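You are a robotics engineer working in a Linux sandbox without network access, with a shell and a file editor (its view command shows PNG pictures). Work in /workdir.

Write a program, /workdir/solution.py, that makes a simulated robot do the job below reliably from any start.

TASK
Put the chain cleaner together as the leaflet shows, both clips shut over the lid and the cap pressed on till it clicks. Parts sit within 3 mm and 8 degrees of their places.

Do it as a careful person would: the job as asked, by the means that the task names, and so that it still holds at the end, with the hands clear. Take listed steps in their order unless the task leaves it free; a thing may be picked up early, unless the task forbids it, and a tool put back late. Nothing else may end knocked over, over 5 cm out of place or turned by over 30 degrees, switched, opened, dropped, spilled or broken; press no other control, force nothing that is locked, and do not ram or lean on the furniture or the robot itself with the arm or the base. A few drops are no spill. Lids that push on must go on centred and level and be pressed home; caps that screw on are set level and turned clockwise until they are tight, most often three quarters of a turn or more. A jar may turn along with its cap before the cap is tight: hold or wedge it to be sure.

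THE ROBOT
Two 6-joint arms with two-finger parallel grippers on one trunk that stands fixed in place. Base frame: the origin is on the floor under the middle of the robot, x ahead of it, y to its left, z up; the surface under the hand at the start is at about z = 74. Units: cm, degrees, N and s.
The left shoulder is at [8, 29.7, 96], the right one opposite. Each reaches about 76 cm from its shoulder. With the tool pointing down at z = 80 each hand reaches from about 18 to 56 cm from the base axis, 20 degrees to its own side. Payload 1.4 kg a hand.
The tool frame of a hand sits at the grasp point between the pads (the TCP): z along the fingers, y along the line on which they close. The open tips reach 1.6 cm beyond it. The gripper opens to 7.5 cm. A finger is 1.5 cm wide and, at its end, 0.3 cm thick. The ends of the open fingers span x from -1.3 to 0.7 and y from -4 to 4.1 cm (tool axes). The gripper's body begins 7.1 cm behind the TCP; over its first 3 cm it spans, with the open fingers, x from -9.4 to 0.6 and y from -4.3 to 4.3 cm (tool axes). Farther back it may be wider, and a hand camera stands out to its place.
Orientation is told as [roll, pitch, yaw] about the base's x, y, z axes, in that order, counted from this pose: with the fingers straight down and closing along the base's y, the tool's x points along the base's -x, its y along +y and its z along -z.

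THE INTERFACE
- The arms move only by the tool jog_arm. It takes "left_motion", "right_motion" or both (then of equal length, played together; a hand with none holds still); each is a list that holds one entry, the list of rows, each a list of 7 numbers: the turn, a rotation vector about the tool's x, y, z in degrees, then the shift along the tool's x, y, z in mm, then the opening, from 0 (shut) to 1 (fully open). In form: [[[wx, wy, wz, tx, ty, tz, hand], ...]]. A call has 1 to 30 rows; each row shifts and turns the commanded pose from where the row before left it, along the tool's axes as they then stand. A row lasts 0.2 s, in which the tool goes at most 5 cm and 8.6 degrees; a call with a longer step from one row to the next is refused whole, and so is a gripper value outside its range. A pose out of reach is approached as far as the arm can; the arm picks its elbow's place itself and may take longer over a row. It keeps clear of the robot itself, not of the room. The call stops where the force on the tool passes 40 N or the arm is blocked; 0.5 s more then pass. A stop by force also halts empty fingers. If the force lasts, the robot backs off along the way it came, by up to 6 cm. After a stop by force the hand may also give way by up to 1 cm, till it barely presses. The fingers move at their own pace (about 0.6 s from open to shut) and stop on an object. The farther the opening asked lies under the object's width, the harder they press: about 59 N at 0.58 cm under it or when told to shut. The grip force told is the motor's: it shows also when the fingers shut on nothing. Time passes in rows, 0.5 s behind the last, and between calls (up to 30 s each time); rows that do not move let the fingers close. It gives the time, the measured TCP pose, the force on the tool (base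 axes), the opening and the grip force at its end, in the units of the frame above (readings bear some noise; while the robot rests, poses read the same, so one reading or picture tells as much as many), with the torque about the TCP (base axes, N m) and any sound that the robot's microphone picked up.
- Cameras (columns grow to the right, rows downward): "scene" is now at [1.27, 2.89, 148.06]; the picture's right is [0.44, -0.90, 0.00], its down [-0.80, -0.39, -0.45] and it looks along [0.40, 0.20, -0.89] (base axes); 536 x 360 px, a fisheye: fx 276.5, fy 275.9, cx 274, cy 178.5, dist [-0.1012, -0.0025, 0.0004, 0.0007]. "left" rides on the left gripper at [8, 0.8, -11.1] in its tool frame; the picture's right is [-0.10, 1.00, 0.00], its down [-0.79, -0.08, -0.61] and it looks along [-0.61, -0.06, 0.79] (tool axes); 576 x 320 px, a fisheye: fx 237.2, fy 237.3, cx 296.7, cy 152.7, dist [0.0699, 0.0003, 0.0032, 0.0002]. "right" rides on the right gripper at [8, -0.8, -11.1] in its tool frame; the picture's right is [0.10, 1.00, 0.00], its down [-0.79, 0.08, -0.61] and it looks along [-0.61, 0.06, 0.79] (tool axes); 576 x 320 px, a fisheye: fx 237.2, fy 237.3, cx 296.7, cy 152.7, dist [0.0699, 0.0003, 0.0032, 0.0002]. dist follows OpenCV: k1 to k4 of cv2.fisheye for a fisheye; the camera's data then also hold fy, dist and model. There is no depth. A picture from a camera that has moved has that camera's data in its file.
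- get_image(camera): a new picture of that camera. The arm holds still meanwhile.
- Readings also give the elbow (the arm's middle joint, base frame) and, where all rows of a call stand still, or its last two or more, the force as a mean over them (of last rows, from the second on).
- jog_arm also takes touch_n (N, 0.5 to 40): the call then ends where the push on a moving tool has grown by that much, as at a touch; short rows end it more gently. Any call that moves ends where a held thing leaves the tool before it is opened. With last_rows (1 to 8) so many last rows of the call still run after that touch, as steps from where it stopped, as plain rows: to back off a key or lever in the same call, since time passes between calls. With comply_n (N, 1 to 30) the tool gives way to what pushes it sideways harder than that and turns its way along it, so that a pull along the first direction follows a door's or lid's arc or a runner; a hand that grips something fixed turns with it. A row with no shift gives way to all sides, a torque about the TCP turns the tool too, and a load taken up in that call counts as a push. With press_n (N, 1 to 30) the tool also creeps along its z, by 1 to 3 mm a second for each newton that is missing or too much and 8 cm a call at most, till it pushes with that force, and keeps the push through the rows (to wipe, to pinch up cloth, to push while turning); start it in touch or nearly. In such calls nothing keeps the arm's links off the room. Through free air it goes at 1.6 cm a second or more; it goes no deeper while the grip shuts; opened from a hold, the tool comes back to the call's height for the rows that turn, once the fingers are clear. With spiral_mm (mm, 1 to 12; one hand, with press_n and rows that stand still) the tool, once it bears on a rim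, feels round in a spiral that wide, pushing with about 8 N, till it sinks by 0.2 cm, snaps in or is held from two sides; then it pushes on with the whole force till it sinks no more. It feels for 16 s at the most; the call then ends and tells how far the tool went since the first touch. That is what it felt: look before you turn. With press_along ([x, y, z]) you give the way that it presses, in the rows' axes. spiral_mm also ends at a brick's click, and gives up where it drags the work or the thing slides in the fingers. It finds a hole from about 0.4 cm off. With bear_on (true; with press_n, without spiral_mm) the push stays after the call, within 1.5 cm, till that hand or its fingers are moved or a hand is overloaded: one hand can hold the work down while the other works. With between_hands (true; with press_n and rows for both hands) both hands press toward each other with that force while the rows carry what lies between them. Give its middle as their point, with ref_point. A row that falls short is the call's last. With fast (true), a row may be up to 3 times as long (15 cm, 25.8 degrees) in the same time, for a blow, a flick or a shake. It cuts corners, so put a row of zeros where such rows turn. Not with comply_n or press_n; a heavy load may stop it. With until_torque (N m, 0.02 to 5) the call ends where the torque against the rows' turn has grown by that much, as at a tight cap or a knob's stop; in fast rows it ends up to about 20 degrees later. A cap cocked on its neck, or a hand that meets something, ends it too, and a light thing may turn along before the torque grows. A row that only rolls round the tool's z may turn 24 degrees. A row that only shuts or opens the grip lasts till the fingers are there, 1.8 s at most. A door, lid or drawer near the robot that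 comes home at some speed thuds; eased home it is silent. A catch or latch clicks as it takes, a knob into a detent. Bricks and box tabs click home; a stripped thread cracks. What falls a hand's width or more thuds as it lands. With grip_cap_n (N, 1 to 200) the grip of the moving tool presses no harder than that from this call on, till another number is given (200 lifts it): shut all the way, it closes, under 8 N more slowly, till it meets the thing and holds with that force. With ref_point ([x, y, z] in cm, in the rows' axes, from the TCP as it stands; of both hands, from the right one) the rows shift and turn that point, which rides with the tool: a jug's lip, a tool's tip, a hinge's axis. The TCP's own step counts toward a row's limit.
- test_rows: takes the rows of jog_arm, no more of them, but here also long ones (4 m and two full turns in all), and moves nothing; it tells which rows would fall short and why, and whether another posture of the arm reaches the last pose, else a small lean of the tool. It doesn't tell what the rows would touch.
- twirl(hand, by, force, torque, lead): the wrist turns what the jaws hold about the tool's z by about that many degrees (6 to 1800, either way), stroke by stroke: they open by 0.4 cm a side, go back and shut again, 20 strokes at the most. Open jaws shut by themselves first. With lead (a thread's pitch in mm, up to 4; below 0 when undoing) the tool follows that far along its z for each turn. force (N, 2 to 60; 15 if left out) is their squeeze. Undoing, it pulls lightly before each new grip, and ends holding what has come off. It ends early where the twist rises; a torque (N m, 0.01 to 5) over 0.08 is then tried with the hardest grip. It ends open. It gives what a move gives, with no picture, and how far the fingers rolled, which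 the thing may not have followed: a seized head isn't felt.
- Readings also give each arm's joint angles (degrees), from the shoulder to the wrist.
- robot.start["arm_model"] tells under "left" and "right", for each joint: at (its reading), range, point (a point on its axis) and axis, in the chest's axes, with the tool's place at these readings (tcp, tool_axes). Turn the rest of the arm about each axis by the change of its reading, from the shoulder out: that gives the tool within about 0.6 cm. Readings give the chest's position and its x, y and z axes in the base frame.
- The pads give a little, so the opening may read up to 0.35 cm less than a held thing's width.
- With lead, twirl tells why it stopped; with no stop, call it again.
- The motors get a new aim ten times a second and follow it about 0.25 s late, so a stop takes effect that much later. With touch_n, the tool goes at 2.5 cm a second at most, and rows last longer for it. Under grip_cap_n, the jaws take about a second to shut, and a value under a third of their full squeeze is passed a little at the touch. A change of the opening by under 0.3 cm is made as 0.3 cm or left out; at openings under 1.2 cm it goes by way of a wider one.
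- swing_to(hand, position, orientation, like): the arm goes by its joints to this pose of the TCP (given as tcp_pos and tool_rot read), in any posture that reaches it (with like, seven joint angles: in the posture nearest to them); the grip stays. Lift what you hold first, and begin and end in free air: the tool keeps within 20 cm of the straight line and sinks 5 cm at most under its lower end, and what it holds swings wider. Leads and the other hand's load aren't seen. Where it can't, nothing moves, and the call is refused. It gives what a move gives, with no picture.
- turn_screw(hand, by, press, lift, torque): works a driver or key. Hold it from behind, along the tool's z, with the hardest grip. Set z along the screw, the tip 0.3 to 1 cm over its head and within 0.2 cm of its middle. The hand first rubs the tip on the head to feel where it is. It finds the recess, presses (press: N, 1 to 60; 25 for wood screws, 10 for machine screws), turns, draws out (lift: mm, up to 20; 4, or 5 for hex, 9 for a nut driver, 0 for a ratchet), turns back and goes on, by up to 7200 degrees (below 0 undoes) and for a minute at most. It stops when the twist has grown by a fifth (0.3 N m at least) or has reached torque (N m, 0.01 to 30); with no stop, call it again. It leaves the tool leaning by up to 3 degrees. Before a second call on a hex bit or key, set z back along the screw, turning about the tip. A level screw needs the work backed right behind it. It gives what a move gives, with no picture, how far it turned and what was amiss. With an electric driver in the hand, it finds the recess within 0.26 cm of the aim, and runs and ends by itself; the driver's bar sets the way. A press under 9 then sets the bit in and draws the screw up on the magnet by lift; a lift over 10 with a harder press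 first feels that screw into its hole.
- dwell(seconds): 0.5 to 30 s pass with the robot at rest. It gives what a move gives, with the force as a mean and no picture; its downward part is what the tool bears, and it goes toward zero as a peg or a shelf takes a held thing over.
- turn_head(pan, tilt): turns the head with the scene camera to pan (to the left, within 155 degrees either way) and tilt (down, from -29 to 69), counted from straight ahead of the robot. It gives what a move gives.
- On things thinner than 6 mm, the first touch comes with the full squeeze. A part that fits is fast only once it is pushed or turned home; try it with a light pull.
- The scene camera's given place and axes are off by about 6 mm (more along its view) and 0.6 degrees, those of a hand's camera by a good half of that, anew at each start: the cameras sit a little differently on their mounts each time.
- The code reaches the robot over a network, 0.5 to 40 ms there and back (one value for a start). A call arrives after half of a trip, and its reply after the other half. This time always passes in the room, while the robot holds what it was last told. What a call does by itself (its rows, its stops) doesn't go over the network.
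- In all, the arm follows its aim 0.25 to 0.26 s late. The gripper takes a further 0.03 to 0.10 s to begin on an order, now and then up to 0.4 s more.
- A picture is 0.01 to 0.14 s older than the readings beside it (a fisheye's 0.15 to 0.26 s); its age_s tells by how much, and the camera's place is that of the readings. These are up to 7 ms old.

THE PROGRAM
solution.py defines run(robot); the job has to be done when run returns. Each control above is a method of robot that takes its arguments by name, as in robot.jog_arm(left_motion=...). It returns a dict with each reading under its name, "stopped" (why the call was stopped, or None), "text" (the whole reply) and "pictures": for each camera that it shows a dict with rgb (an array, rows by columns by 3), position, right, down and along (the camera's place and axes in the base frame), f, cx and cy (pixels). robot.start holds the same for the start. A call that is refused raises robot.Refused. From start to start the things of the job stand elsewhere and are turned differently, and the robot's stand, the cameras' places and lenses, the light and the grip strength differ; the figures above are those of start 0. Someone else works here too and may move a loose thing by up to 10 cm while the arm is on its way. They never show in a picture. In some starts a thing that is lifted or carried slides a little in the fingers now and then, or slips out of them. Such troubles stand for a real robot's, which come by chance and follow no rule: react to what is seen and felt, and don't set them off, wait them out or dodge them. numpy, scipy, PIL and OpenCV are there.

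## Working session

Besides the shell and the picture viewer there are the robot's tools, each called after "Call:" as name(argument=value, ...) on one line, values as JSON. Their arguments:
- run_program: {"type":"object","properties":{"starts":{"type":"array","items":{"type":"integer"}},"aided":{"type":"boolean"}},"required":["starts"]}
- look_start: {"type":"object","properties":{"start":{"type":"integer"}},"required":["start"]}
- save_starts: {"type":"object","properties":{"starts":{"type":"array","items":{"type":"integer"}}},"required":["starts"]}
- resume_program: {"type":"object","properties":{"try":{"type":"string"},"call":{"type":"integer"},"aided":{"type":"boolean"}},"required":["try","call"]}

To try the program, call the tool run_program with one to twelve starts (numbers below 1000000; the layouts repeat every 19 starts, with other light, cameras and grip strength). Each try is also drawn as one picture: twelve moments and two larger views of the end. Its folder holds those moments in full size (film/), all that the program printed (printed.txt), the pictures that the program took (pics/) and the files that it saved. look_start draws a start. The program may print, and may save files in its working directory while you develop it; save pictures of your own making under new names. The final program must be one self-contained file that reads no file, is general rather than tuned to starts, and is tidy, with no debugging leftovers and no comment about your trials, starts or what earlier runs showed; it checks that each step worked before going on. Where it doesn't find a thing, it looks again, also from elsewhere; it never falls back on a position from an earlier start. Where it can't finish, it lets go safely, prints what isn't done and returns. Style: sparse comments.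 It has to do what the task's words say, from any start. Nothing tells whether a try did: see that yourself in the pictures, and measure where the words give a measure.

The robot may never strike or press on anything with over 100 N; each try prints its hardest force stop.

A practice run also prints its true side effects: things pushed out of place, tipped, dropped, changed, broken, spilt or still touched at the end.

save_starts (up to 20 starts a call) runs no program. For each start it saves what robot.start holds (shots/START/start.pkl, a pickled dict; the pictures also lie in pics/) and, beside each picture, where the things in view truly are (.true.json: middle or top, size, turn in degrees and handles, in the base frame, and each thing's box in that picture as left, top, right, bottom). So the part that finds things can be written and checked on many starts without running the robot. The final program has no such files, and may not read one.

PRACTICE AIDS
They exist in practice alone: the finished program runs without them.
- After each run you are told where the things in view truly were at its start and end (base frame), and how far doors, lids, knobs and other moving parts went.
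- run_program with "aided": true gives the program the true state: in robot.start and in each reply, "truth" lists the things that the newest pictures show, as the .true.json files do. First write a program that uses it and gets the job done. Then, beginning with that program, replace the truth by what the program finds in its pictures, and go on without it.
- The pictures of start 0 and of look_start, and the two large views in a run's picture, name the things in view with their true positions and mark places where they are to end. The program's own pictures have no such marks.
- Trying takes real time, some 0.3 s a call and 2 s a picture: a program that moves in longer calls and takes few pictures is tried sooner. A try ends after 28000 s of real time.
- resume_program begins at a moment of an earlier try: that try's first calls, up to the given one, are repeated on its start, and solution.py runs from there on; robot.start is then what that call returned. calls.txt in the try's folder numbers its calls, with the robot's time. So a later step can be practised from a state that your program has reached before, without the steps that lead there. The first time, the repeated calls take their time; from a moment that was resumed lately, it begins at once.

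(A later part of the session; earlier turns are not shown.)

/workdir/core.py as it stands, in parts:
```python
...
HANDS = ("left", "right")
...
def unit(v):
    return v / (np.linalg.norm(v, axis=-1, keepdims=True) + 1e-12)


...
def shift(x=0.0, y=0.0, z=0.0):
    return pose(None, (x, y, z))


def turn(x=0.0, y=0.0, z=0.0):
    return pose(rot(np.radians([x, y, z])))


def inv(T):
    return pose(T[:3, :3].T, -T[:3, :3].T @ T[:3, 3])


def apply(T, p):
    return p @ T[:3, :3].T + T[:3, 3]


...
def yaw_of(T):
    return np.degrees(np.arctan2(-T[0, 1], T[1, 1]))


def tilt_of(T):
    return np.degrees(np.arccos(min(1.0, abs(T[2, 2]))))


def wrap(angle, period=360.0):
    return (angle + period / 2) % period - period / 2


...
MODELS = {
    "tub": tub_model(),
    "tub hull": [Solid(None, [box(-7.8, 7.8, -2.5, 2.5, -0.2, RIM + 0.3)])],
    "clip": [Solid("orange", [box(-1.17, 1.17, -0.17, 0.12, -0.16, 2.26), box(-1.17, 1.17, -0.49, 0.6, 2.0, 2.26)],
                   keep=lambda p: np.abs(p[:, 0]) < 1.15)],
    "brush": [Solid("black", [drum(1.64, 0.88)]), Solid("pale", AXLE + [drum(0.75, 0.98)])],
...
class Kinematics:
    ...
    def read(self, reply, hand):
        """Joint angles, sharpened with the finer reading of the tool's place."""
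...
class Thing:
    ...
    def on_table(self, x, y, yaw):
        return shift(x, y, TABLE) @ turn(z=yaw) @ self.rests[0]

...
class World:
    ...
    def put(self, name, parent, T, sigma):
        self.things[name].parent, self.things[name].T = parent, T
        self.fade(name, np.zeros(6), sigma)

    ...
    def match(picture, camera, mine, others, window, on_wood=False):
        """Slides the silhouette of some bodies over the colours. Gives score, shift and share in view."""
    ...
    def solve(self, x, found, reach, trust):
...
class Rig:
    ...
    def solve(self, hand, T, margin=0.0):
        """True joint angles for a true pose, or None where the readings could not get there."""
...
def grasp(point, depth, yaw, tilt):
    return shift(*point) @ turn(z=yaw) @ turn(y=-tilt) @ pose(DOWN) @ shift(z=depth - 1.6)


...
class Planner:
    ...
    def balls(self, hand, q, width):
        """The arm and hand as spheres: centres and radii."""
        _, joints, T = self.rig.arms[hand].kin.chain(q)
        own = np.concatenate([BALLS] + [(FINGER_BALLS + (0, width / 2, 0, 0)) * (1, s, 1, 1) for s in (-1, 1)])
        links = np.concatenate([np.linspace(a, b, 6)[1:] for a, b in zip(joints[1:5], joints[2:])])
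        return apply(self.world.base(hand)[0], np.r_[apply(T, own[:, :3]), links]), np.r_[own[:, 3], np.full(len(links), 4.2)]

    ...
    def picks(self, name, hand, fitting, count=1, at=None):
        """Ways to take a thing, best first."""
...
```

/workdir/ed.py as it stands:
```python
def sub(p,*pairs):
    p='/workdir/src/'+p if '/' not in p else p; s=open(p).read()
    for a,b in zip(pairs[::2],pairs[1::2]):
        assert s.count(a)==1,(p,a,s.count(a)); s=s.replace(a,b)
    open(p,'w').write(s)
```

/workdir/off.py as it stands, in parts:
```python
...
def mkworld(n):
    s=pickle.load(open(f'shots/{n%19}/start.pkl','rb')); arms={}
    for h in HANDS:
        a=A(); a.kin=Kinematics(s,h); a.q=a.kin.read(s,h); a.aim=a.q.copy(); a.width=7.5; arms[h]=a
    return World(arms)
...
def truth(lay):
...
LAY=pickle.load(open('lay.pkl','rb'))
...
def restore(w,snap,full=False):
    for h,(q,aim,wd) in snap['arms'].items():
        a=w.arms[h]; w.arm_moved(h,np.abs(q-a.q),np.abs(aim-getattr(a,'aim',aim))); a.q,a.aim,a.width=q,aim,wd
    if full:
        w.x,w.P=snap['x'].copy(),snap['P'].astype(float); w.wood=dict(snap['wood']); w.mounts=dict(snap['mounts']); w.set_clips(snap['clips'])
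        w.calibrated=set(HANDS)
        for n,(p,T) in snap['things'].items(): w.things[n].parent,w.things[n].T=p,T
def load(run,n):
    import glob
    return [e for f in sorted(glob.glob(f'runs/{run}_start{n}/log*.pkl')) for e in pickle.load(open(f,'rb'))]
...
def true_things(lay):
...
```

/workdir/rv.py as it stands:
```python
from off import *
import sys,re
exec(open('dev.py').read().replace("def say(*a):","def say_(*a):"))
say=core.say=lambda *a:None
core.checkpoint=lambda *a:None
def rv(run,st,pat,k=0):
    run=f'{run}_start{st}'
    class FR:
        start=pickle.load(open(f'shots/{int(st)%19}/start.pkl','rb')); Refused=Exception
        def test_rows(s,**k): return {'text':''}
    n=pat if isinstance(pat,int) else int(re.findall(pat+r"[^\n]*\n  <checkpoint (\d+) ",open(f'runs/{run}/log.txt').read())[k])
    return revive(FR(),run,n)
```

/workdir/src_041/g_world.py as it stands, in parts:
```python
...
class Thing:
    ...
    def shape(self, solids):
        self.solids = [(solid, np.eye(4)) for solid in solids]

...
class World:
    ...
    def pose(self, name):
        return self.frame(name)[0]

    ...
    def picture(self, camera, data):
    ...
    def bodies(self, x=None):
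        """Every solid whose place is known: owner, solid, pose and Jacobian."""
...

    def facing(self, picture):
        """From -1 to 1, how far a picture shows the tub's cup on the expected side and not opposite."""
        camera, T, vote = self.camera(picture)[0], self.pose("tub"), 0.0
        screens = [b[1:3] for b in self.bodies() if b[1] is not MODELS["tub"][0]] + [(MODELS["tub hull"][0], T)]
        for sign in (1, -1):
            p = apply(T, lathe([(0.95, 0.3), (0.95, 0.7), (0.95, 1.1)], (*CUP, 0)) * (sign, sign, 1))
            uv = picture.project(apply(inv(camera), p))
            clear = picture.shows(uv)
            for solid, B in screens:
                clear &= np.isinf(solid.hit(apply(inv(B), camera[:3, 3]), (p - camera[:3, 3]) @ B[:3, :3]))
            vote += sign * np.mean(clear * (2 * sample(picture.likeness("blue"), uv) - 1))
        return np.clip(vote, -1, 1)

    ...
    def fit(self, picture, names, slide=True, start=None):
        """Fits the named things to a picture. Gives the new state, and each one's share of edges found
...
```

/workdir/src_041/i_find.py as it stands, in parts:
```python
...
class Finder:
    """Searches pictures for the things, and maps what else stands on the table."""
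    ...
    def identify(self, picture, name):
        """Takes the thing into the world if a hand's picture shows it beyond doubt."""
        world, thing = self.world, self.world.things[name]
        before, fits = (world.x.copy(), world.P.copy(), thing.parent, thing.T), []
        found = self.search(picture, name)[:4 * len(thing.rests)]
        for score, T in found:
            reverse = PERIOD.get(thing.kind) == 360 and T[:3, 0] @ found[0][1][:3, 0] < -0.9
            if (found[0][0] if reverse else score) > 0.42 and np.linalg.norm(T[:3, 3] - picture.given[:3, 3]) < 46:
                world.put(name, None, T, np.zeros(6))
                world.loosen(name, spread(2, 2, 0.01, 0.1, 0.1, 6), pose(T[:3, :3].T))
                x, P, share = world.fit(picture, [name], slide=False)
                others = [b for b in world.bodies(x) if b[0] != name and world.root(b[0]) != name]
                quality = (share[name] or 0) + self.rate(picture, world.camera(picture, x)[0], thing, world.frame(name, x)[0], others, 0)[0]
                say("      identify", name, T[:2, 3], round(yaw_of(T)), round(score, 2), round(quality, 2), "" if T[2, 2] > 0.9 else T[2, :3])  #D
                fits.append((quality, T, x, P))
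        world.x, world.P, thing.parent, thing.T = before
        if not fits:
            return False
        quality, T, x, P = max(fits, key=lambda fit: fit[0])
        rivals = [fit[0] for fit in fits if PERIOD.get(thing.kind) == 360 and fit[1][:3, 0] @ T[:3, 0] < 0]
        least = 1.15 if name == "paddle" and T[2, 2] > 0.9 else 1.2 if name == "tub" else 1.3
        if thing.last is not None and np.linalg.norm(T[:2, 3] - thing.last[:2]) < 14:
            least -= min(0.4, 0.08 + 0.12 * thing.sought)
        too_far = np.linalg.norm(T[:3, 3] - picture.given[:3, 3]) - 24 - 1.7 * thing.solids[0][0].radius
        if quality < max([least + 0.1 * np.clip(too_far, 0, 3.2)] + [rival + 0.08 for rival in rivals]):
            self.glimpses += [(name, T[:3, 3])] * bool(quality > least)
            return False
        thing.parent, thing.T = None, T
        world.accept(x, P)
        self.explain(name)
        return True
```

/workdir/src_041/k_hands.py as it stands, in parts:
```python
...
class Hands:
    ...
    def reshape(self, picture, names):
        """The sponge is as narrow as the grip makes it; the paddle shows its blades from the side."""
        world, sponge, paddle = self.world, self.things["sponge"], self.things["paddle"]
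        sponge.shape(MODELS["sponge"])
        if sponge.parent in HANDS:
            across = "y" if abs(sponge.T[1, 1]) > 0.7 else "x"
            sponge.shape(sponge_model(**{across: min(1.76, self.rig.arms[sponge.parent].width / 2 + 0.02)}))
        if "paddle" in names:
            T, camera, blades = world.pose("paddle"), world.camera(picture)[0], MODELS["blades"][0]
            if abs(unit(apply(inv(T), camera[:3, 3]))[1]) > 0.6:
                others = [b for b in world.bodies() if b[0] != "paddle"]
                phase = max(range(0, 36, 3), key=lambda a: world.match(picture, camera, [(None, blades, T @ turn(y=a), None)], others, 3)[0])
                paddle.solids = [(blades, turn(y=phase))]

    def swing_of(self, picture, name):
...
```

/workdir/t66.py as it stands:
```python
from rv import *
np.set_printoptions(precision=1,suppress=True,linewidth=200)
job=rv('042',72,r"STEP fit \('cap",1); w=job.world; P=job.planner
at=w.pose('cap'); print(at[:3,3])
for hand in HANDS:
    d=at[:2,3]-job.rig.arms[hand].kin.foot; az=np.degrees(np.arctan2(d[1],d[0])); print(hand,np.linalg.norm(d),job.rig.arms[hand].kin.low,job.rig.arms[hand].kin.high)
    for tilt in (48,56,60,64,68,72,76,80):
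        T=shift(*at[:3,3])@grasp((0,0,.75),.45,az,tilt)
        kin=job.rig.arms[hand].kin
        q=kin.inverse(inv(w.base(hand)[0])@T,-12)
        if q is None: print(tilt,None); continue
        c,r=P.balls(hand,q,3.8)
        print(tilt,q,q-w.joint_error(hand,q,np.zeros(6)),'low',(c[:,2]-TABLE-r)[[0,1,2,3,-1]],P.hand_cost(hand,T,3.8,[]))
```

```bash
cd /workdir && export OMP_NUM_THREADS=1 OPENBLAS_NUM_THREADS=1; grep -v "stops so far\|checkpoint\|  view\|  route" runs/042_start26/log.txt | sed -n '28,50p;346,385p' | cut -c1-130; python3 - <<'E'
from off import *
last=None
for e in load('042',26):
    if e[0]=='pic':
        t=[x for x in e[4] or [] if 'paddle' in x['name']]
        if t and t[0]['centre']!=last: last=t[0]['centre']; print(e[5],e[1],last,t[0]['yaw'],t[0]['tilt'])
        if e[5]>900: break
E
```

```text
      identify cap [68.1  2.2] 0 0.85 1.75 
      [52] l tub 0.91 lid 0.92 cap 0.86 err [ 4.1 -8.5  0. ] -1.3
      identify sponge [41.3 -9. ] 72 0.86 1.79 
      [57] l tub 0.00 magnet 0.88 sponge 0.90 brush 1 0.79 brush 2 0.60 handle 0.41 lid 0.66 err [ 4.9 -9.2  0. ] -1.2
      identify paddle [45.9 41.9] 112 0.52 0.83 
      identify paddle [45.7 41.9] 13 0.49 0.85 
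      identify paddle [45.8 41.9] 68 0.46 0.8 
      [76] l handle 0.30 lid 0.50 err [ 8.5 -7.1  0.5] -0.5
      identify paddle [46.1 42. ] 58 0.62 0.88 
      identify paddle [46.1 42. ] 112 0.61 1.08 
      [80] l sponge 0.94 err [ 4.1 -9.7  0. ] -3.2
      [83] l lid 0.91 err [ 8.  -9.9  0.5] -1.2
      [85] l handle 0.95 lid 0.85 cap 0.91 err [ 7.6 -4.7  0.5] -0.2
      identify paddle [45.5 43. ] 170 0.51 1.05 
      identify paddle [45.5 43.7] 42 0.45 0.8 
      [87] l tub 0.85 magnet 0.83 brush 2 0.87 handle 0.86 lid 0.93 err [ 4.3 -7.3 -0. ] -0.9
      [89] l tub 0.92 sponge 0.85 lid 0.97 cap 0.96 err [ 4.4 -6.8 -0. ] -0.9
      [91] l lid 0.93 cap 0.91 err [ 6.1 -6.2  0.5] -0.8
      [93] l tub 0.87 magnet 0.55 brush 2 0.84 handle 0.92 lid 0.87 cap 0.91 err [ 3.9 -5.2 -0. ] -0.7
      [96] l tub 0.61 brush 1 0.74 brush 2 0.76 handle 0.79 lid 0.79 err [ 4.  -4.9 -0. ] -0.6
      [98] l tub 0.48 magnet 0.91 sponge 0.44 brush 1 0.73 brush 2 0.66 lid 0.79 err [ 4.4 -4.9 -0. ] -0.6
      identify paddle [17.7 44. ] 7 0.69 0.72 
      identify paddle [17.8 44.1] 63 0.67 0.73 
      identify paddle [18.6 43.5] 35 0.46 0.7 
      identify paddle [18.7 43.4] 128 0.45 0.65 [ 0.  -0.7  0.7]
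      identify paddle [18.5 43.6] 98 0.44 0.64 
      identify paddle [18.7 43.4] 95 0.43 0.64 [ 0.  -0.7  0.7]
      identify paddle [44.6 46.8] 112 0.43 0.76 [0.  0.7 0.7]
      identify paddle [44.5 47. ] 32 0.42 0.89 [ 0.  -0.7  0.7]
      identify paddle [44.6 46.7] 72 0.42 0.84 [0.  0.7 0.7]
      [817] l tub 0.76 lid 0.87 err [ 6.3 -2.6 -0. ] -0.2
      identify paddle [44.1 46.7] 65 0.7 0.92 [0.  0.7 0.7]
      identify paddle [44.1 46.7] 152 0.67 0.89 [0.  0.7 0.7]
      identify paddle [44.1 46.6] -17 0.67 0.92 [ 0.  -0.7  0.7]
      identify paddle [44.2 46.8] 115 0.66 1.08 
  move paddle left 1.5 [44. 11.] 90
      [819] l paddle 0.65 err [ 6.8 -0.8 -0.5] 1.6
      [821] l paddle 0.56 err [ 6.7 -0.4 -0.5] 1.7
      MOVED paddle 0.37 0.55
      [823] l paddle 0.54 err [ 4.4 -1.7 -0.5] 1.4
    took paddle width 3.3 17.5
      [827] l paddle 0.54 err [ 4.4 -1.9 -0.3] 0.4
      [829] l paddle 0.75 err [ 4.  -1.1 -0.4] 0.7
      [832] l paddle 0.72 err [ 5.7 -1.8  0.8] 0.1
    set down 0.12 0.1
      [837] l paddle 0.25 tub 0.83 err [6.7 4.3 0.5] 0.2
      identify paddle [43.9 10.4] 95 0.68 1.03 
      identify paddle [43.8 10.4] 150 0.66 0.94 [0.  0.7 0.7]
      identify paddle [43.6 10.5] 92 0.66 1.0 [0.  0.7 0.7]
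      identify paddle [43.7 10.4] 45 0.65 0.97 
      identify paddle [43.8 10.4] -17 0.65 0.98 [ 0.  -0.7  0.7]
      identify paddle [43.6 10.4] 92 0.59 0.9 [ 0.  -0.7  0.7]
    LOST paddle
  FAILED the paddle is not where it was
STEP fit ('paddle',) 8
      [849] l brush 2 0.79 lid 0.67 err [ 6.1 -3.6  0.4] 0.1
      identify paddle [43.9 10.3] 90 0.74 1.46 
      identify paddle [43.8 10.4] 100 0.72 1.27 [ 0.  -0.7  0.7]
      identify paddle [43.9 10.3] 22 0.69 1.04 [ 0.  -0.7  0.7]
      identify paddle [43.7 10.3] 135 0.69 1.0 [0.  0.7 0.7]
      identify paddle [43.8 10.4] -10 0.68 1.08 [0.  0.7 0.7]
      identify paddle [43.8 10.4] 170 0.68 1.08 [ 0.  -0.7  0.7]
      identify paddle [43.9 10.4] 82 0.68 1.12 [0.  0.7 0.7]
5 scene [37.5, 42.9, 75.6] 81.0 0
57 left [45.1, 42.7, 75.7] 108.0 72
785 left [43.8, 46.7, 75.7] 108.0 70
791 left [43.7, 46.9, 75.7] 108.0 76
829 left [43.8, 47.0, 78.7] 109.0 78
832 left [43.7, 11.0, 78.8] 90.0 78
837 left [43.3, 10.6, 75.6] 90.0 60
859 left [43.4, 10.6, 75.6] 90.0 60
861 left [43.3, 10.6, 78.4] 91.0 60
863 left [35.9, 26.4, 81.9] 172.0 60
873 left [35.9, 26.3, 79.3] 172.0 59
876 left [35.9, 26.2, 79.3] 172.0 59
881 left [35.8, 26.1, 78.4] 173.0 58
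884 left [35.8, 26.2, 78.1] 172.0 58
888 left [35.7, 26.2, 78.1] 172.0 60
```

```bash
cd /workdir && export OMP_NUM_THREADS=1 OPENBLAS_NUM_THREADS=1; python3 raw.py 042 26 0.8 76 781 783 785 837 849; cat t57.py t58.py; cat src/d_picture.py
```

```text
from off import *
core.say=print
run,n,name=sys.argv[1],int(sys.argv[2]),sys.argv[3].replace('_',' '); want=list(map(int,sys.argv[4:])); w=mkworld(n)
for e in load(run,n):
    if e[0]=='pic' and e[5] in want:
        restore(w,e[6] if len(e)>6 else e[3],True); pic=w.picture(e[1],e[2]); cam=w.camera(pic)[0]; f=Finder(w); f.eye=np.array([0,0,148.])
        th=w.things[name]; th.T=th.parent=None; th.rests[1:]=FALLEN.get(th.kind,[])
        others=[b for b in w.bodies()]
        print(e[5],'seeds',f.seeds(pic,cam,th,th.rests[0],others)[:,:2].round(1).tolist(),'\n all',f.seeds(pic,cam,th,th.rests[0],[])[:,:2].round(1).tolist())
        print([(round(s,2),T[:2,3].round(1).tolist()) for s,T in f.search(pic,name)][:6]); print(f.identify(pic,name))
from off import *
import re,glob,os
D=pickle.load(open('tmp/idstat.pkl','rb')) if os.path.exists('tmp/idstat.pkl') else {}
for d in sorted(glob.glob('runs/03[789]_start*')+glob.glob('runs/04?_start*')):
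    if d in D or not os.path.exists(d+'/log.txt'): continue
    run,n=d[5:8],int(d.split('start')[1]); pics={e[5]:(np.array(e[2]['position']),true_things(e[4])) for e in load(run,n) if e[0]=='pic'}; out=[]; c=None
    for l in open(d+'/log.txt'):
        m=re.match(r' +\[(\d+)\] [lr]\b',l)
        if m: c=int(m[1])
        m=re.match(r' +identify (\w+)[ 12]* \[ *(\S+) +(\S+) *\] (\S+) (\S+) (\S+) (.*)',l)
        if m and c in pics:
            k=m[1]; p=np.array([float(m[2]),float(m[3])]); eye,tr=pics[c]; per=PERIOD.get(k,180)
            cand=[t for kk,t in tr.items() if KINDS[kk]==k]; t=min(cand,key=lambda t:np.linalg.norm(t[0][:2]-p)) if cand else None
            dist=np.linalg.norm(t[0][:2]-p) if t else 99; dy=abs(wrap(float(m[4])-t[1],per)) if t and per else 0
            out.append((k,c,p,np.linalg.norm(np.r_[p,74]-eye),float(m[5]),float(m[6]),dist,dy,bool(m[7].strip())))
    D[d]=out
pickle.dump(D,open('tmp/idstat.pkl','wb'))
for k in ('tub','magnet','sponge','brush','paddle','handle','lid','cap'):
    print(k)
    for lo,hi in ((0,26),(26,32),(32,38),(38,47)):
        T=[];F=[];W=[]
        for d,out in D.items():
            for c in {o[1] for o in out}:
                o=[o for o in out if o[0]==k and o[1]==c and lo<=o[3]<hi]
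                t=[x for x in o if x[6]<4.5]; f=[x for x in o if x[6]>=4.5]
                if t:
                    b=max(t,key=lambda x:x[5]); (T if b[7]<25 else W).append(b[5])
                if f: b=max(f,key=lambda x:x[5]); F.append((b[5],d[5:].replace('_start','/'),c))
        print('  ',lo,hi,'true',len(T),np.percentile(T,(0,10,25,50)).round(2) if T else '','misturned',sorted(W)[-3:],'false',len(F),sorted(F)[-3:])


# ---------------------------------------------------------------- pictures

SHINY = ("steel", "mirror")
USUAL_WOOD = np.float32([0.25, -0.37, 4.5])


class Picture:
    """A fisheye picture, with colours told relative to the table's wood."""

    def __init__(self, data, wood=None):
        self.focal = np.array([data["f"], data["fy"]], float)
        self.middle = np.array([data["cx"], data["cy"]], float) - 0.5
        self.dist = np.array(data["dist"], float)
        self.lens = np.zeros(4)
        axes = np.array([data["right"], data["down"], data["along"]]).T
        self.given = pose(Rotation.from_matrix(axes).as_matrix(), data["position"])
        self.rgb = cv2.GaussianBlur(data["rgb"].astype(np.float32), (0, 0), 0.6)
        self.size = np.array(self.rgb.shape[1::-1])
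        log = np.log(self.rgb + 6)
        tone = np.dstack([log[..., 0] - log[..., 1], log[..., 2] - log[..., 1], log.mean(2)])
        self.wood = self.find_wood(tone, wood)
        self.red, self.blue, self.light = np.moveaxis(tone - (USUAL_WOOD if self.wood is None else self.wood), 2, 0)
        self.maps = {}

    def find_wood(self, tone, known):
        uv = np.mgrid[:self.size[0]:4, :self.size[1]:4].reshape(2, -1).T
        spot = on_plane(self.given, self.ray(uv), TABLE)
        uv = uv[(np.linalg.norm(spot[:, :2] - (43, 10), axis=1) < 22) & self.shows(uv)]
        tones = tone[uv[:, 1], uv[:, 0]]
        if known is None:
            tones = tones[tones[:, 0] - tones[:, 1] > 0.15]
        else:
            tones = tones[np.abs(tones[:, :2] - known[:2]).max(1) < 0.12]
        if len(tones) < 200:
            return known
        wood = np.median(tones, 0)
        return wood if known is None else np.r_[known[:2], wood[2]]

    def project(self, p, lens=None):
        lens = self.lens if lens is None else lens
        r = np.hypot(p[..., 0], p[..., 1]) + 1e-9
        t = np.arctan2(r, p[..., 2])
        return p[..., :2] * (t * self.stretch(t, lens) / r)[..., None] * self.focal + self.middle + lens[2:]

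    def stretch(self, t, lens):
        k, u = self.dist, t * t
        return 1 + lens[0] + u * (k[0] + lens[1] + u * (k[1] + u * (k[2] + u * k[3])))

    def ray(self, uv):
        m = (np.asarray(uv, float) - self.middle - self.lens[2:]) / self.focal
        d = np.linalg.norm(m, axis=-1) + 1e-9
        t = d
        for _ in range(8):
            t = np.minimum(d / self.stretch(t, self.lens), 1.6)
        return np.concatenate([m * (np.sin(t) / d)[..., None], np.cos(t)[..., None]], -1)

    def shows(self, uv, border=3):
        inside = ((uv >= border) & (uv < self.size - border - 1)).all(-1)
        return inside & (np.linalg.norm(uv - self.middle, axis=-1) < 255)

    def likeness(self, colour):
        if colour not in self.maps:
            self.maps[colour] = self.classify(colour).astype(np.float32)
        return self.maps[colour]

    def classify(self, colour):
        red, blue, light = self.red, self.blue, self.light
        cool = blue - red

        def over(value, limit, soft):
            return sigmoid((value - limit) / soft)

        if colour == "blue":
            return over(cool, 0.85, 0.1)
        if colour == "clear":
            return over(cool, 0.42, 0.06) * over(-cool, -1.5, 0.1) * over(light, -0.45, 0.1)
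        if colour == "yellow":
            return over(-blue - 1.5 * red, 0.2, 0.04) * over(-red - 0.05 * blue, -0.08, 0.025) * over(-blue, 0.03, 0.03)
        if colour == "orange":
            return over(red, 0.17, 0.03) * over(-blue, -0.1, 0.05)
        if colour == "paint":
            return np.maximum(over(cool, 0.62, 0.03) * over(-light, 0.2, 0.03), over(red, 0.45, 0.03))
        if colour == "wood":
            return over(-np.abs(red + 0.6 * blue), -0.1, 0.02) * over(-np.abs(blue), -0.2, 0.03) * over(light, -0.9, 0.1)
        if colour == "table":
            red, blue = (cv2.GaussianBlur(m, (0, 0), 1.2) for m in (red, blue))
            return over(-np.abs(red + 0.3 * blue), -0.045, 0.008) * over(-np.abs(blue + 0.02), -0.09, 0.01)
        if colour in SHINY:
            near = [cv2.medianBlur(np.uint8(np.clip(128 + 100 * m, 0, 255)), 31) / 100 - 1.28 for m in (cool, light)]
            if colour == "steel":
                return over(cool - np.minimum(near[0], 0.08), 0.13, 0.03) * over(-cool, -0.95, 0.08) * over(light, -0.8, 0.1)
            return over(near[1] - light, 0.1, 0.04) * over(-np.abs(cool + 0.15), -0.28, 0.04) * over(light, -1.2, 0.1)
        neutral = over(cool, 0.13, 0.05) * over(-cool, -0.9, 0.08)
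        if colour == "black":
            return np.maximum(neutral, over(-np.abs(cool), -0.9, 0.08) * over(-light, 1.0, 0.1)) * over(-light, 0.3, 0.1)
        if colour == "gloss":
            black = self.likeness("black")
            return np.minimum(1, 0.5 * black + 0.7 * neutral * ndimage.maximum_filter(black, 3 if self.camera == "scene" else 21))
        if colour == "pale":
            return neutral * over(light, -0.55, 0.1)
        if colour == "paper":
            return over(cool, 0.25, 0.05) * over(light, 0.3, 0.05)
        return neutral * over(cool, 0.22, 0.05) * over(-light, -0.3, 0.1)

    def find_edges(self, uv, normal, reach, colour, outline):
        """The best edge within reach along each normal: its offset and a weight."""
        s = np.arange(-reach - 2, reach + 2.01, 0.5)
        path = uv[:, None] + s[None, :, None] * normal[:, None]
        rgb, like = sample(self.rgb, path), sample(self.likeness(colour), path)
        step, hue = rgb[:, 5:-3] - rgb[:, 3:-5], unit(rgb[:, 4:-4] + 5)
        before, after, s = like[:, :-8], like[:, 8:], s[4:-4]
        if colour in SHINY:
            fits = np.ones_like(before)
        else:
            fits = np.where(outline[:, None], before * (1 - 0.85 * after), before * after)
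            step -= 0.6 * outline[:, None, None] * hue * (step * hue).sum(2, keepdims=True)
        g = np.linalg.norm(step, axis=2)
        score = np.zeros_like(g)
        score[:, 1:-1] = (g[:, 1:-1] >= g[:, 2:]) & (g[:, 1:-1] > g[:, :-2])
        score *= fits * g * g / (g * g + (12 if colour == "gloss" else 40))
        i = np.arange(len(uv))
        j = (score * np.sqrt(g) * np.exp(-0.7 * (s / reach) ** 2)).argmax(1).clip(1, len(s) - 2)
        a, b, c = g[i, j - 1], g[i, j], g[i, j + 1]
        return s[j] + 0.25 * np.clip((a - c) / (a - 2 * b + c - 1e-6), -1, 1), score[i, j] * (score[i, j] > 0.12)


def on_plane(camera, rays, z):
    d = rays @ camera[:3, :3].T
    return camera[:3, 3] + d * ((z - camera[2, 3]) / np.minimum(d[..., 2:], -1e-3))
```

View /workdir/tmp/s.png

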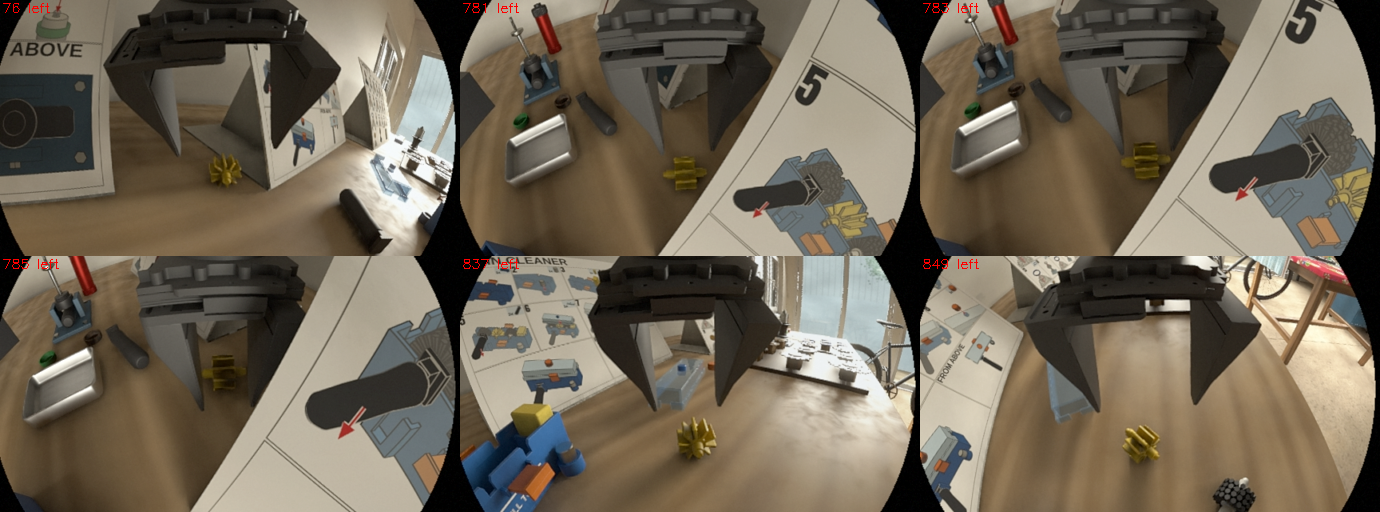

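```bash
cd /workdir && export OMP_NUM_THREADS=1 OPENBLAS_NUM_THREADS=1; cat off.py; cat > t67.py <<'E'
from off import *
import re,glob,os
# collect pictures in which the paddle was sought, or lies loose in view
out=[]
for d in sorted(glob.glob('runs/04[012]_start*')):
    run,n=d[5:8],int(d.split('start')[1]); want=set(); c=None
    txt=open(d+'/log.txt').read().split('\n')
    for l in txt:
        m=re.match(r' +\[(\d+)\] [lr]\b',l)
        if m: c=int(m[1])
        if 'identify paddle' in l: want.add(c)
    k=0
    for e in load(run,n):
        if e[0]=='pic' and e[5] in want and e[1]!='scene':
            k+=1
            if k<4 or n==26 and (k%3==0 or e[5]==837): out.append((run,n,e))
print(len(out)); pickle.dump(out,open('tmp/paddles.pkl','wb'))
E
python3 t67.py
```

```text
import time,pickle,sys,importlib
from core import *
import core
np.set_printoptions(precision=2,suppress=True,linewidth=190)
class A: pass
def mkworld(n):
    s=pickle.load(open(f'shots/{n%19}/start.pkl','rb')); arms={}
    for h in HANDS:
        a=A(); a.kin=Kinematics(s,h); a.q=a.kin.read(s,h); a.aim=a.q.copy(); a.width=7.5; arms[h]=a
    return World(arms)
def replay(run,n,w):
    for e in pickle.load(open(f'runs/{run}_start{n}/log.pkl','rb')):
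        if e[0]=='go':
            a=w.arms[e[1]]; q=a.kin.read(e[3],e[1]); u=a.kin.inverse(e[2])
            if u is None or np.abs(u-q).max()>4: u=q
            w.arm_moved(e[1],np.abs(q-a.q),np.abs(u-a.aim)); a.q,a.aim=q,u; a.width=e[3][e[1]+'_gripper_width']
        elif e[0]=='pic': yield w.picture(e[1],e[2]),e[4]
TR={'cleaner tub':'tub','round magnet':'magnet','sponge':'sponge','brush':'brush','paddle':'paddle','cleaner lid':'lid','black handle':'handle','filler':'cap'}
def truth(lay):
    out={};b=0
    for t in lay:
        for k,v in TR.items():
            if k in t['name']:
                if v=='brush': b+=1; v=f'brush {b}'
                T=shift(*t['centre'][:2],74+REST.get(KINDS[v],0))@turn(z=t['yaw'])
                out[v]=T@shift(y=1.1) if v=='tub' else T
    return out
LAY=pickle.load(open('lay.pkl','rb'))
def draw(w,pic,names,sc=4,pad=8,gam=0.7,rot180=True):
    cam=w.camera(pic)[0]; B=w.bodies(); im=cv2.resize((255*(pic.rgb[...,::-1]/255.).clip(0,1)**gam).astype(np.uint8),None,fx=sc,fy=sc,interpolation=cv2.INTER_CUBIC); U=[]
    for k,b in enumerate(B):
        if b[0] in names and b[1].colour:
            p,o,ol=w.visible(pic,cam,B,k); uv=pic.project(apply(inv(cam)@b[2],p)); U.append(uv)
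            for u,l in zip((uv+.5)*sc-.5,ol): cv2.circle(im,(int(round(u[0])),int(round(u[1]))),1 if sc>3 else 0,(0,255,0) if l else (0,200,255),-1)
    U=np.concatenate(U) if U else []
    if len(U) and pad is not None:
        a=(np.maximum(U.min(0)-pad,0).astype(int)*sc).astype(int); b=((U.max(0)+pad).astype(int)*sc).astype(int); im=im[a[1]:b[1],a[0]:b[0]]
    elif pad is not None: return im[:0]
    return cv2.rotate(im,cv2.ROTATE_180) if rot180 and pic.camera!='scene' else im
from geo import sheet

def restore(w,snap,full=False):
    for h,(q,aim,wd) in snap['arms'].items():
        a=w.arms[h]; w.arm_moved(h,np.abs(q-a.q),np.abs(aim-getattr(a,'aim',aim))); a.q,a.aim,a.width=q,aim,wd
    if full:
        w.x,w.P=snap['x'].copy(),snap['P'].astype(float); w.wood=dict(snap['wood']); w.mounts=dict(snap['mounts']); w.set_clips(snap['clips'])
        w.calibrated=set(HANDS)
        for n,(p,T) in snap['things'].items(): w.things[n].parent,w.things[n].T=p,T
def load(run,n):
    import glob
    return [e for f in sorted(glob.glob(f'runs/{run}_start{n}/log*.pkl')) for e in pickle.load(open(f,'rb'))]
def pics(run,n,w,full=False):
    for e in load(run,n):
        if e[0]=='pic':
            restore(w,e[3],full); yield w.picture(e[1],e[2]),e[4],e[5]
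def survey(n):
    return [e for e in pickle.load(open(f"runs/{'006' if n<10 else '007'}_start{n}/log.pkl",'rb')) if e[0]=='pic']
core.say=lambda *a:None
class FakeRobot:
    def __init__(s,n): s.start=pickle.load(open(f'shots/{n%19}/start.pkl','rb'))

def true_things(lay):
    out = {}; b = 0
    for t in lay or []:
        for k, v in TR.items():
            if k in t['name']:
                if v == 'brush': b += 1; v = f'brush {b}'
                out[v] = (np.array(t['centre']), t['yaw'], t.get('tilt', 0))
    return out
74
```

```bash
cd /workdir && export OMP_NUM_THREADS=1 OPENBLAS_NUM_THREADS=1; cat > t68.py <<'E'
from off import *
res=[]
for run,n,e in pickle.load(open('tmp/paddles.pkl','rb')):
    w=mkworld(n); restore(w,e[6] if len(e)>6 else e[3],True); pic=w.picture(e[1],e[2]); f=Finder(w); f.eye=np.array([0,0,148.])
    th=w.things['paddle']; th.T=th.parent=None; got=[]
    core.say=lambda *a: got.append(a)
    t0=time.time(); ok=f.identify(pic,'paddle'); t=true_things(e[4]).get('paddle')
    good=[a[5] for a in got if t and np.linalg.norm(a[2]-t[0][:2])<3 and abs(wrap(a[3]-t[1],180))<20]
    turned=[a[5] for a in got if t and np.linalg.norm(a[2]-t[0][:2])<3 and abs(wrap(a[3]-t[1],180))>=20]
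    bad=[a[5] for a in got if not(t and np.linalg.norm(a[2]-t[0][:2])<3)]
    side=abs(unit(turn(z=-t[1])[:3,:3]@(pic.given[:3,3]-t[0]))[1]) if t else -1
    res.append((run,n,e[5],round(side,2),round(np.linalg.norm(pic.given[:3,3]-t[0])) if t else 0,max(good+[0]),max(turned+[0]),max(bad+[0]),ok,round(wrap(yaw_of(w.pose('paddle'))-t[1],180)) if ok and t else None))
pickle.dump(res,open(sys.argv[1],'wb'))
E
python3 t68.py tmp/pa.pkl
python3 - <<'E'
from ed import sub
sub('src/k_hands.py','''        """The sponge is as narrow as the grip makes it; the paddle shows its blades from the side."""
        world, sponge, paddle = self.world, self.things["sponge"], self.things["paddle"]
''','''        """The sponge is as narrow as the grip makes it."""
        sponge = self.things["sponge"]
''','''            T, camera, blades = world.pose("paddle"), world.camera(picture)[0], MODELS["blades"][0]
            if abs(unit(apply(inv(T), camera[:3, 3]))[1]) > 0.6:
                others = [b for b in world.bodies() if b[0] != "paddle"]
                phase = max(range(0, 36, 3), key=lambda a: world.match(picture, camera, [(None, blades, T @ turn(y=a), None)], others, 3)[0])
                paddle.solids = [(blades, turn(y=phase))]
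''','''            self.world.turn_blades(picture)
''')
sub('src/g_world.py','''    def facing(self, picture):''','''    def turn_blades(self, picture):
        """From the side the paddle shows single blades. Turns them as the picture has them."""
        T, camera, blades = self.pose("paddle"), self.camera(picture)[0], MODELS["blades"][0]
        if abs(unit(apply(inv(T), camera[:3, 3]))[1]) > 0.6:
            others = [b for b in self.bodies() if b[0] != "paddle"]
            phase = max(range(0, 36, 3), key=lambda a: self.match(picture, camera, [(None, blades, T @ turn(y=a), None)], others, 3)[0])
            self.things["paddle"].solids = [(blades, turn(y=phase))]

    def facing(self, picture):''')
sub('src/i_find.py','''                x, P, share = world.fit(picture, [name], slide=False)
''','''                if name == "paddle":
                    world.turn_blades(picture)
                x, P, share = world.fit(picture, [name], slide=False)
''','''                fits.append((quality, T, x, P))
''','''                fits.append((quality, T, x, P))
                world.things["paddle"].shape(MODELS["paddle"])
''')
E
./build.sh; python3 t68.py tmp/pb.pkl; cat > t69.py <<'E'
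import pickle,sys
A=[pickle.load(open(f,'rb')) for f in sys.argv[1:]]
for r in sorted(zip(*A),key=lambda r:r[0][3]):
    if r[0][3]>0.3 or r[0][5]<1.3: print(*r[0][:5],*['| %.2f %.2f %.2f %d %s'%x[5:] for x in r])
E
python3 t69.py tmp/pa.pkl tmp/pb.pkl
```

```text
042 75 16 0.1 44 | 0.00 0.78 1.43 0 None | 0.00 0.55 1.43 0 None
041 68 14 0.12 40 | 0.00 0.00 0.00 0 None | 0.00 0.00 0.00 0 None
040 59 14 0.22 44 | 0.00 0.00 1.38 0 None | 0.00 0.00 1.38 0 None
042 26 598 0.23 40 | 0.00 0.92 0.00 0 None | 0.00 0.78 0.00 0 None
042 26 31 0.24 28 | 0.00 0.00 0.79 0 None | 0.00 0.00 0.58 0 None
042 78 14 0.24 45 | 0.00 0.00 1.37 0 None | 0.00 0.00 1.37 0 None
040 56 19 0.31 41 | 1.44 1.06 0.00 0 None | 1.44 1.05 0.00 0 None
042 77 27 0.31 19 | 1.61 1.26 0.84 1 1 | 1.61 1.26 0.81 1 1
042 26 796 0.32 19 | 0.95 0.55 0.00 0 None | 0.95 0.55 0.00 0 None
041 67 54 0.33 25 | 1.51 1.04 0.00 1 -4 | 1.51 0.92 0.00 1 -4
041 60 14 0.35 46 | 0.00 0.00 0.90 0 None | 0.00 0.00 0.90 0 None
042 62 45 0.35 19 | 1.67 1.31 0.00 1 1 | 1.67 1.31 0.00 1 1
042 64 46 0.35 20 | 1.60 1.25 0.00 1 -2 | 1.60 1.25 0.00 1 -2
040 52 19 0.36 37 | 0.00 1.19 0.76 0 None | 0.00 0.72 0.76 0 None
042 71 19 0.36 37 | 1.31 1.21 0.73 0 None | 1.31 0.92 0.73 0 None
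040 57 14 0.37 22 | 0.00 1.06 0.00 0 None | 0.00 0.57 0.00 0 None
042 78 16 0.37 18 | 0.00 0.69 0.63 0 None | 0.00 0.52 0.63 0 None
040 51 37 0.38 43 | 0.00 0.00 0.66 0 None | 0.00 0.00 0.66 0 None
040 56 32 0.42 24 | 1.52 1.17 0.00 1 -1 | 1.52 1.17 0.00 1 -1
041 60 38 0.43 22 | 1.47 1.23 0.00 1 -1 | 1.47 1.23 0.00 1 -1
042 70 40 0.43 43 | 0.00 0.00 0.80 0 None | 0.00 0.00 0.80 0 None
041 65 16 0.49 24 | 1.50 1.20 0.00 1 -4 | 1.50 1.09 0.00 1 -4
041 67 19 0.5 26 | 1.19 0.93 0.00 1 -1 | 1.19 0.93 0.00 1 -1
042 26 57 0.5 23 | 0.86 0.86 0.00 0 None | 0.86 0.86 0.00 0 None
041 63 15 0.51 41 | 1.46 1.50 0.75 1 43 | 1.46 1.28 0.56 0 None
042 73 32 0.52 19 | 1.50 1.26 0.00 1 -2 | 1.50 1.13 0.00 1 -2
041 45 58 0.53 19 | 1.38 1.20 0.00 1 -2 | 1.38 0.91 0.00 1 -2
041 66 16 0.54 16 | 0.00 0.00 0.71 0 None | 0.00 0.00 0.74 0 None
042 73 14 0.54 39 | 0.00 0.00 0.00 0 None | 0.00 0.00 0.00 0 None
040 54 14 0.55 40 | 0.00 1.31 0.00 0 None | 0.00 1.05 0.00 0 None
040 58 34 0.58 20 | 1.45 1.21 1.04 1 1 | 1.45 1.21 0.93 1 1
042 76 18 0.59 29 | 1.59 1.36 0.71 1 -4 | 1.49 1.10 0.71 1 -3
041 65 14 0.6 42 | 1.26 1.01 0.90 0 None | 1.26 1.18 0.90 0 None
040 51 39 0.61 18 | 1.27 1.11 0.00 1 -1 | 1.10 1.11 0.00 0 None
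042 73 28 0.61 34 | 0.00 0.69 0.69 0 None | 0.00 0.69 0.69 0 None
040 51 35 0.63 30 | 0.00 1.04 0.00 0 None | 0.00 0.68 0.00 0 None
041 58 19 0.64 36 | 0.00 1.21 0.00 0 None | 0.00 0.99 0.00 0 None
041 66 20 0.64 16 | 0.00 0.00 0.54 0 None | 0.00 0.00 0.54 0 None
041 69 44 0.65 32 | 1.27 1.10 0.66 0 None | 1.34 1.10 0.66 0 None
042 77 19 0.65 37 | 0.00 1.44 0.00 0 None | 0.00 1.04 0.00 0 None
042 26 424 0.66 21 | 1.08 0.87 0.00 0 None | 0.89 0.81 0.00 0 None
040 54 359 0.67 17 | 1.38 1.15 0.00 1 1 | 1.54 1.02 0.00 1 2
042 26 143 0.68 39 | 0.00 1.13 0.00 0 None | 0.00 0.76 0.00 0 None
041 62 19 0.69 27 | 1.38 1.28 0.00 1 2 | 1.61 1.31 0.00 1 -2
042 26 738 0.69 29 | 0.00 0.63 0.00 0 None | 0.00 0.63 0.00 0 None
042 78 19 0.69 29 | 1.03 1.05 0.79 0 None | 0.85 0.82 0.79 0 None
042 26 542 0.71 30 | 0.89 0.80 0.00 0 None | 0.41 0.49 0.00 0 None
042 26 837 0.75 17 | 1.03 0.96 0.00 0 None | 1.24 1.03 0.00 1 7
041 66 14 0.76 20 | 0.00 0.00 0.61 0 None | 0.00 0.00 0.61 0 None
042 26 481 0.77 32 | 0.91 0.72 0.00 0 None | 0.62 0.72 0.00 0 None
042 26 656 0.77 21 | 1.02 0.89 0.00 0 None | 1.04 0.79 0.00 0 None
042 26 76 0.81 20 | 1.04 0.95 0.00 0 None | 1.18 0.83 0.00 1 2
040 53 14 0.83 20 | 1.47 0.00 0.00 1 -1 | 1.57 0.00 0.00 1 -1
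041 62 16 0.86 31 | 0.00 1.08 0.00 0 None | 0.00 0.93 0.00 0 None
042 62 16 0.86 31 | 0.00 1.06 0.00 0 None | 0.00 0.94 0.00 0 None
041 60 36 0.9 47 | 0.00 0.00 0.75 0 None | 0.00 0.00 0.75 0 None
040 55 22 0.92 36 | 0.00 0.00 0.69 0 None | 0.00 0.00 0.69 0 None
042 62 42 0.92 49 | 0.00 0.00 0.81 0 None | 0.00 0.00 0.81 0 None
```

```bash
cd /workdir && export OMP_NUM_THREADS=1 OPENBLAS_NUM_THREADS=1; python3 - <<'E'
from ed import sub
sub('src/i_find.py','''        if thing.last is not None and np.linalg.norm(T[:2, 3] - thing.last[:2]) < 14:
            least -= min(0.4, 0.08 + 0.12 * thing.sought)
''','''        expected = thing.last is not None and np.linalg.norm(T[:2, 3] - thing.last[:2]) < 14
        least -= min(0.4, 0.08 + 0.12 * thing.sought) if expected else min(0.24, 0.08 * thing.sought)
''')
E
./build.sh; sed -i 's/STEP fit \\(.cap",1)/STEP fit \\(.cap",1)/' t66.py; grep -n -A3 "cap has moved" runs/042_start72/log.txt | head; grep -m3 -A0 "identify cap \[7" runs/042_start72/log.txt; python3 - <<'E'
import re
s=open('t66.py').read()
s=s.replace("at=w.pose('cap')","w.put('cap',None,shift(*w.things['cap'].last),np.zeros(6)) if w.things['cap'].T is None else 0; at=w.pose('cap')")
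open('t66.py','w').write(s)
E
python3 t66.py
```

```text
327:  FAILED the cap has moved
328-  <checkpoint 514 failed>
329-STEP fit ('cap',) 1
330-  <checkpoint 517 >
      identify cap [70.1  1.7] 0 0.83 1.77 
--
      identify cap [70.   1.9] 0 0.85 1.77 
--
      identify cap [70.   1.6] 0 0.88 1.82 
[70.   1.8 74. ]
left 69.86347706066566 [-148.  -88.    2.  -88.    2. -118.] [173. 118. 175.  88. 178. 118.]
48 None
56 [23.9 78.4 46.6 -0.6 90.   0.3] [24.  77.9 46.5 -4.3 87.9  1.5] low [-1.3  3.   5.2  9.2  8.2] inf
60 [ 23.9  76.3  54.2 -10.1  90.    0.3] [ 24.   75.9  54.1 -13.9  88.    1.6] low [-2.3  2.1  4.7  8.4  7.5] inf
64 [ 23.9  75.4  59.8 -18.8  90.    0.3] [ 24.   75.   59.7 -22.7  88.    1.6] low [-3.4  1.2  4.2  7.6  6.8] inf
68 [ 24.   75.4  64.  -26.9  90.    0.3] [ 24.   74.9  63.9 -30.8  88.    1.6] low [-4.5  0.2  3.6  6.7  6. ] inf
72 [ 24.   76.   67.  -34.6  90.1   0.3] [ 24.   75.5  66.9 -38.5  88.    1.6] low [-5.6 -0.7  3.   5.7  5.1] inf
76 [ 24.   77.2  69.  -41.8  90.1   0.3] [ 24.   76.7  68.9 -45.7  88.1   1.6] low [-6.6 -1.7  2.4  4.7  4.3] inf
80 [ 24.   78.9  70.  -48.5  90.1   0.3] [ 24.   78.5  70.  -52.5  88.1   1.5] low [-7.6 -2.6  1.7  3.7  3.4] inf
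right 71.4227964562216 [-148.  -88.    2.  -88.    2. -118.] [173. 118. 175.  88. 178. 118.]
48 None
56 None
60 [26.6 83.8 39.2 -2.4 89.6  0.8] [26.6 84.2 37.1 -0.4 93.   0.3] low [-2.3  2.1  4.7  8.4  7.5] inf
64 [ 26.6  81.6  47.4 -12.3  89.7   0.9] [ 26.6  82.   45.3 -10.3  93.    0.3] low [-3.4  1.2  4.2  7.6  6.8] inf
68 [ 26.6  80.8  52.9 -21.   89.8   0.9] [ 26.7  81.2  50.8 -19.   93.1   0.4] low [-4.5  0.2  3.6  6.7  6. ] inf
72 [ 26.6  80.9  56.7 -28.9  89.9   0.9] [ 26.7  81.3  54.6 -27.   93.2   0.4] low [-5.6 -0.7  3.   5.7  5.1] inf
76 [ 26.6  81.8  59.2 -36.3  89.9   0.9] [ 26.7  82.2  57.1 -34.4  93.3   0.4] low [-6.6 -1.7  2.4  4.7  4.3] inf
80 [ 26.7  83.2  60.5 -43.1  90.    0.9] [ 26.7  83.7  58.5 -41.2  93.4   0.4] low [-7.6 -2.6  1.7  3.7  3.4] inf
```

```bash
cd /workdir && export OMP_NUM_THREADS=1 OPENBLAS_NUM_THREADS=1; cat > t70.py <<'E'
from rv import *
np.set_printoptions(precision=1,suppress=True,linewidth=200)
job=rv('042',72,r"STEP fit \('cap",1); w=job.world; P=job.planner
job.finder.clearance=lambda p: np.full(len(p),9.)
for t in w.things.values(): t.T=t.parent=None
foot=job.rig.arms['left'].kin.foot; print(foot)
for name in ('cap','magnet','brush 1','handle','sponge','lid','tub'):
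    out=[]
    for yaw in (0,45,90):
        best=None
        for r in np.arange(60,80,1.):
            p=foot+r*np.array([np.cos(-.42),np.sin(-.42)])
            w.put(name,None,w.things[name].on_table(*p,-24+yaw),np.zeros(6))
            ps=P.picks(name,'left',False)
            if ps: best=(r,round(tilt_of(w.pose(name)@ps[0].symmetry@ps[0].grip)))
            elif best: break
        out.append(best)
    w.things[name].T=None
    print(name,out)
for tilt in (40,44,48,50,52,54,56,60):
    for r in np.arange(80,60,-.2):
        p=foot+r*np.array([np.cos(-.42),np.sin(-.42)]); T=shift(*p,74)@grasp((0,0,.75),.45,-24,tilt)
        q=job.rig.solve('left',T,0)
        if q is not None:
            c,rad=P.balls('left',q,3.8); print(tilt,round(r,1),q,round(c[0,2]-74,1)); break
E
python3 t70.py; python3 - <<'E'
import pickle,numpy as np
from off import *
for n in range(19):
    tr=true_things(LAY[n]); print(n,[(k,round(min(np.hypot(t[0][0]-6,t[0][1]-s) for s in (29.7,-29.7)))) for k,t in tr.items() if min(np.hypot(t[0][0]-6,t[0][1]-s) for s in (29.7,-29.7))>58])
E
```

```text
[ 6. 30.]
cap [(np.float64(68.0), 48), (np.float64(68.0), 48), (np.float64(68.0), 48)]
magnet [(np.float64(68.0), 48), (np.float64(68.0), 48), (np.float64(68.0), 48)]
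brush 1 [(np.float64(72.0), 56), (np.float64(66.0), 56), (np.float64(68.0), 48)]
handle [None, (np.float64(64.0), 48), (np.float64(68.0), 48)]
sponge [(np.float64(73.0), 64), (np.float64(73.0), 64), (np.float64(73.0), 64)]
lid [(np.float64(72.0), 56), (np.float64(72.0), 60), (np.float64(72.0), 60)]
tub [(np.float64(75.0), 60), (np.float64(68.0), 60), None]
40 65.8 [24.2 80.2 32.5 27.7 89.9  0.4] 5.4
44 67.4 [24.2 81.9 31.3 23.2 89.9  0.4] 4.4
48 68.8 [24.2 82.8 31.8 17.8 90.   0.4] 3.3
50 69.6 [24.2 84.3 29.9 16.1 90.   0.4] 2.8
52 70.2 [24.2 84.6 30.7 13.1 90.   0.4] 2.2
54 70.8 [24.2 85.2 31.  10.2 90.   0.4] 1.7
56 71.4 [24.2 85.9 30.9  7.6 90.   0.4] 1.1
60 72.4 [24.2 86.9 32.1  1.5 90.   0.4] 0.1
0 []
1 [('sponge', 71)]
2 [('paddle', 58), ('handle', 59)]
3 [('magnet', 63)]
4 [('brush 1', 68), ('lid', 58), ('cap', 62)]
5 []
6 []
7 []
8 [('cap', 61)]
9 [('brush 1', 64), ('brush 2', 62), ('lid', 68)]
10 [('brush 2', 60), ('lid', 68)]
11 [('paddle', 58)]
12 [('sponge', 58)]
13 [('magnet', 61)]
14 []
15 [('sponge', 65), ('brush 1', 64), ('lid', 65)]
16 [('lid', 68)]
17 []
18 [('sponge', 59), ('lid', 61)]
```

```bash
cd /workdir && export OMP_NUM_THREADS=1 OPENBLAS_NUM_THREADS=1; cat > t71.py <<'E'
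from rv import *
import glob
np.set_printoptions(precision=1,suppress=True,linewidth=200)
job=rv('042',72,r"STEP fit \('cap",1); w=job.world; P=job.planner
job.finder.clearance=lambda p: np.full(len(p),9.)
w.x[:]=0
for t in w.things.values(): t.T=t.parent=None
tot=bad=0
for n in range(19):
    tr=truth(LAY[n]); out=[]
    for name,T in tr.items():
        k=0
        for a in range(0,360,45):
            G=shift(8*np.cos(np.radians(a)),8*np.sin(np.radians(a)))@T; tot+=1
            r={h:np.linalg.norm(G[:2,3]-job.rig.arms[h].kin.foot) for h in HANDS}
            if min(r.values())<(48 if name in('handle','tub') else 60): continue
            w.put(name,None,G,np.zeros(6))
            if not any(P.picks(name,h,False) for h in sorted(r,key=r.get) if r[h]<77): k+=1
        w.things[name].T=None; bad+=k
        if k: out.append((name,T[:2,3],round(yaw_of(T)),k))
    print(n,len(tr),out,flush=True)
print(bad,tot)
E
timeout 560 python3 t71.py
```

```text
0 9 []
1 9 [('sponge', array([76.6, 20.2]), 49, 3)]
2 8 [('handle', array([60.3,  5.4]), 98, 1)]
3 9 [('magnet', array([65.5, -9.4]), 43, 2)]
4 9 [('brush 1', array([71.9, 46.9]), 99, 4), ('cap', array([62.7, -5.1]), 130, 2)]
5 9 []
6 9 []
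7 8 []
8 9 [('cap', array([63.6,  8.7]), -144, 1)]
9 9 [('brush 2', array([65.7, 12.4]), 68, 2), ('lid', array([68.9, -2.9]), -94, 2)]
10 9 [('lid', array([70.2,  8.2]), -41, 2)]
11 9 []
12 9 [('handle', array([54.4, 14.8]), 6, 1)]
13 9 [('handle', array([52.7, 28. ]), -4, 2)]
14 9 []
15 8 [('brush 1', array([69.6, 21.9]), 151, 1), ('lid', array([67.9, -9.3]), -78, 1)]
16 9 [('lid', array([71.1,  8.8]), 129, 2)]
17 9 []
18 8 []
26 1336
```

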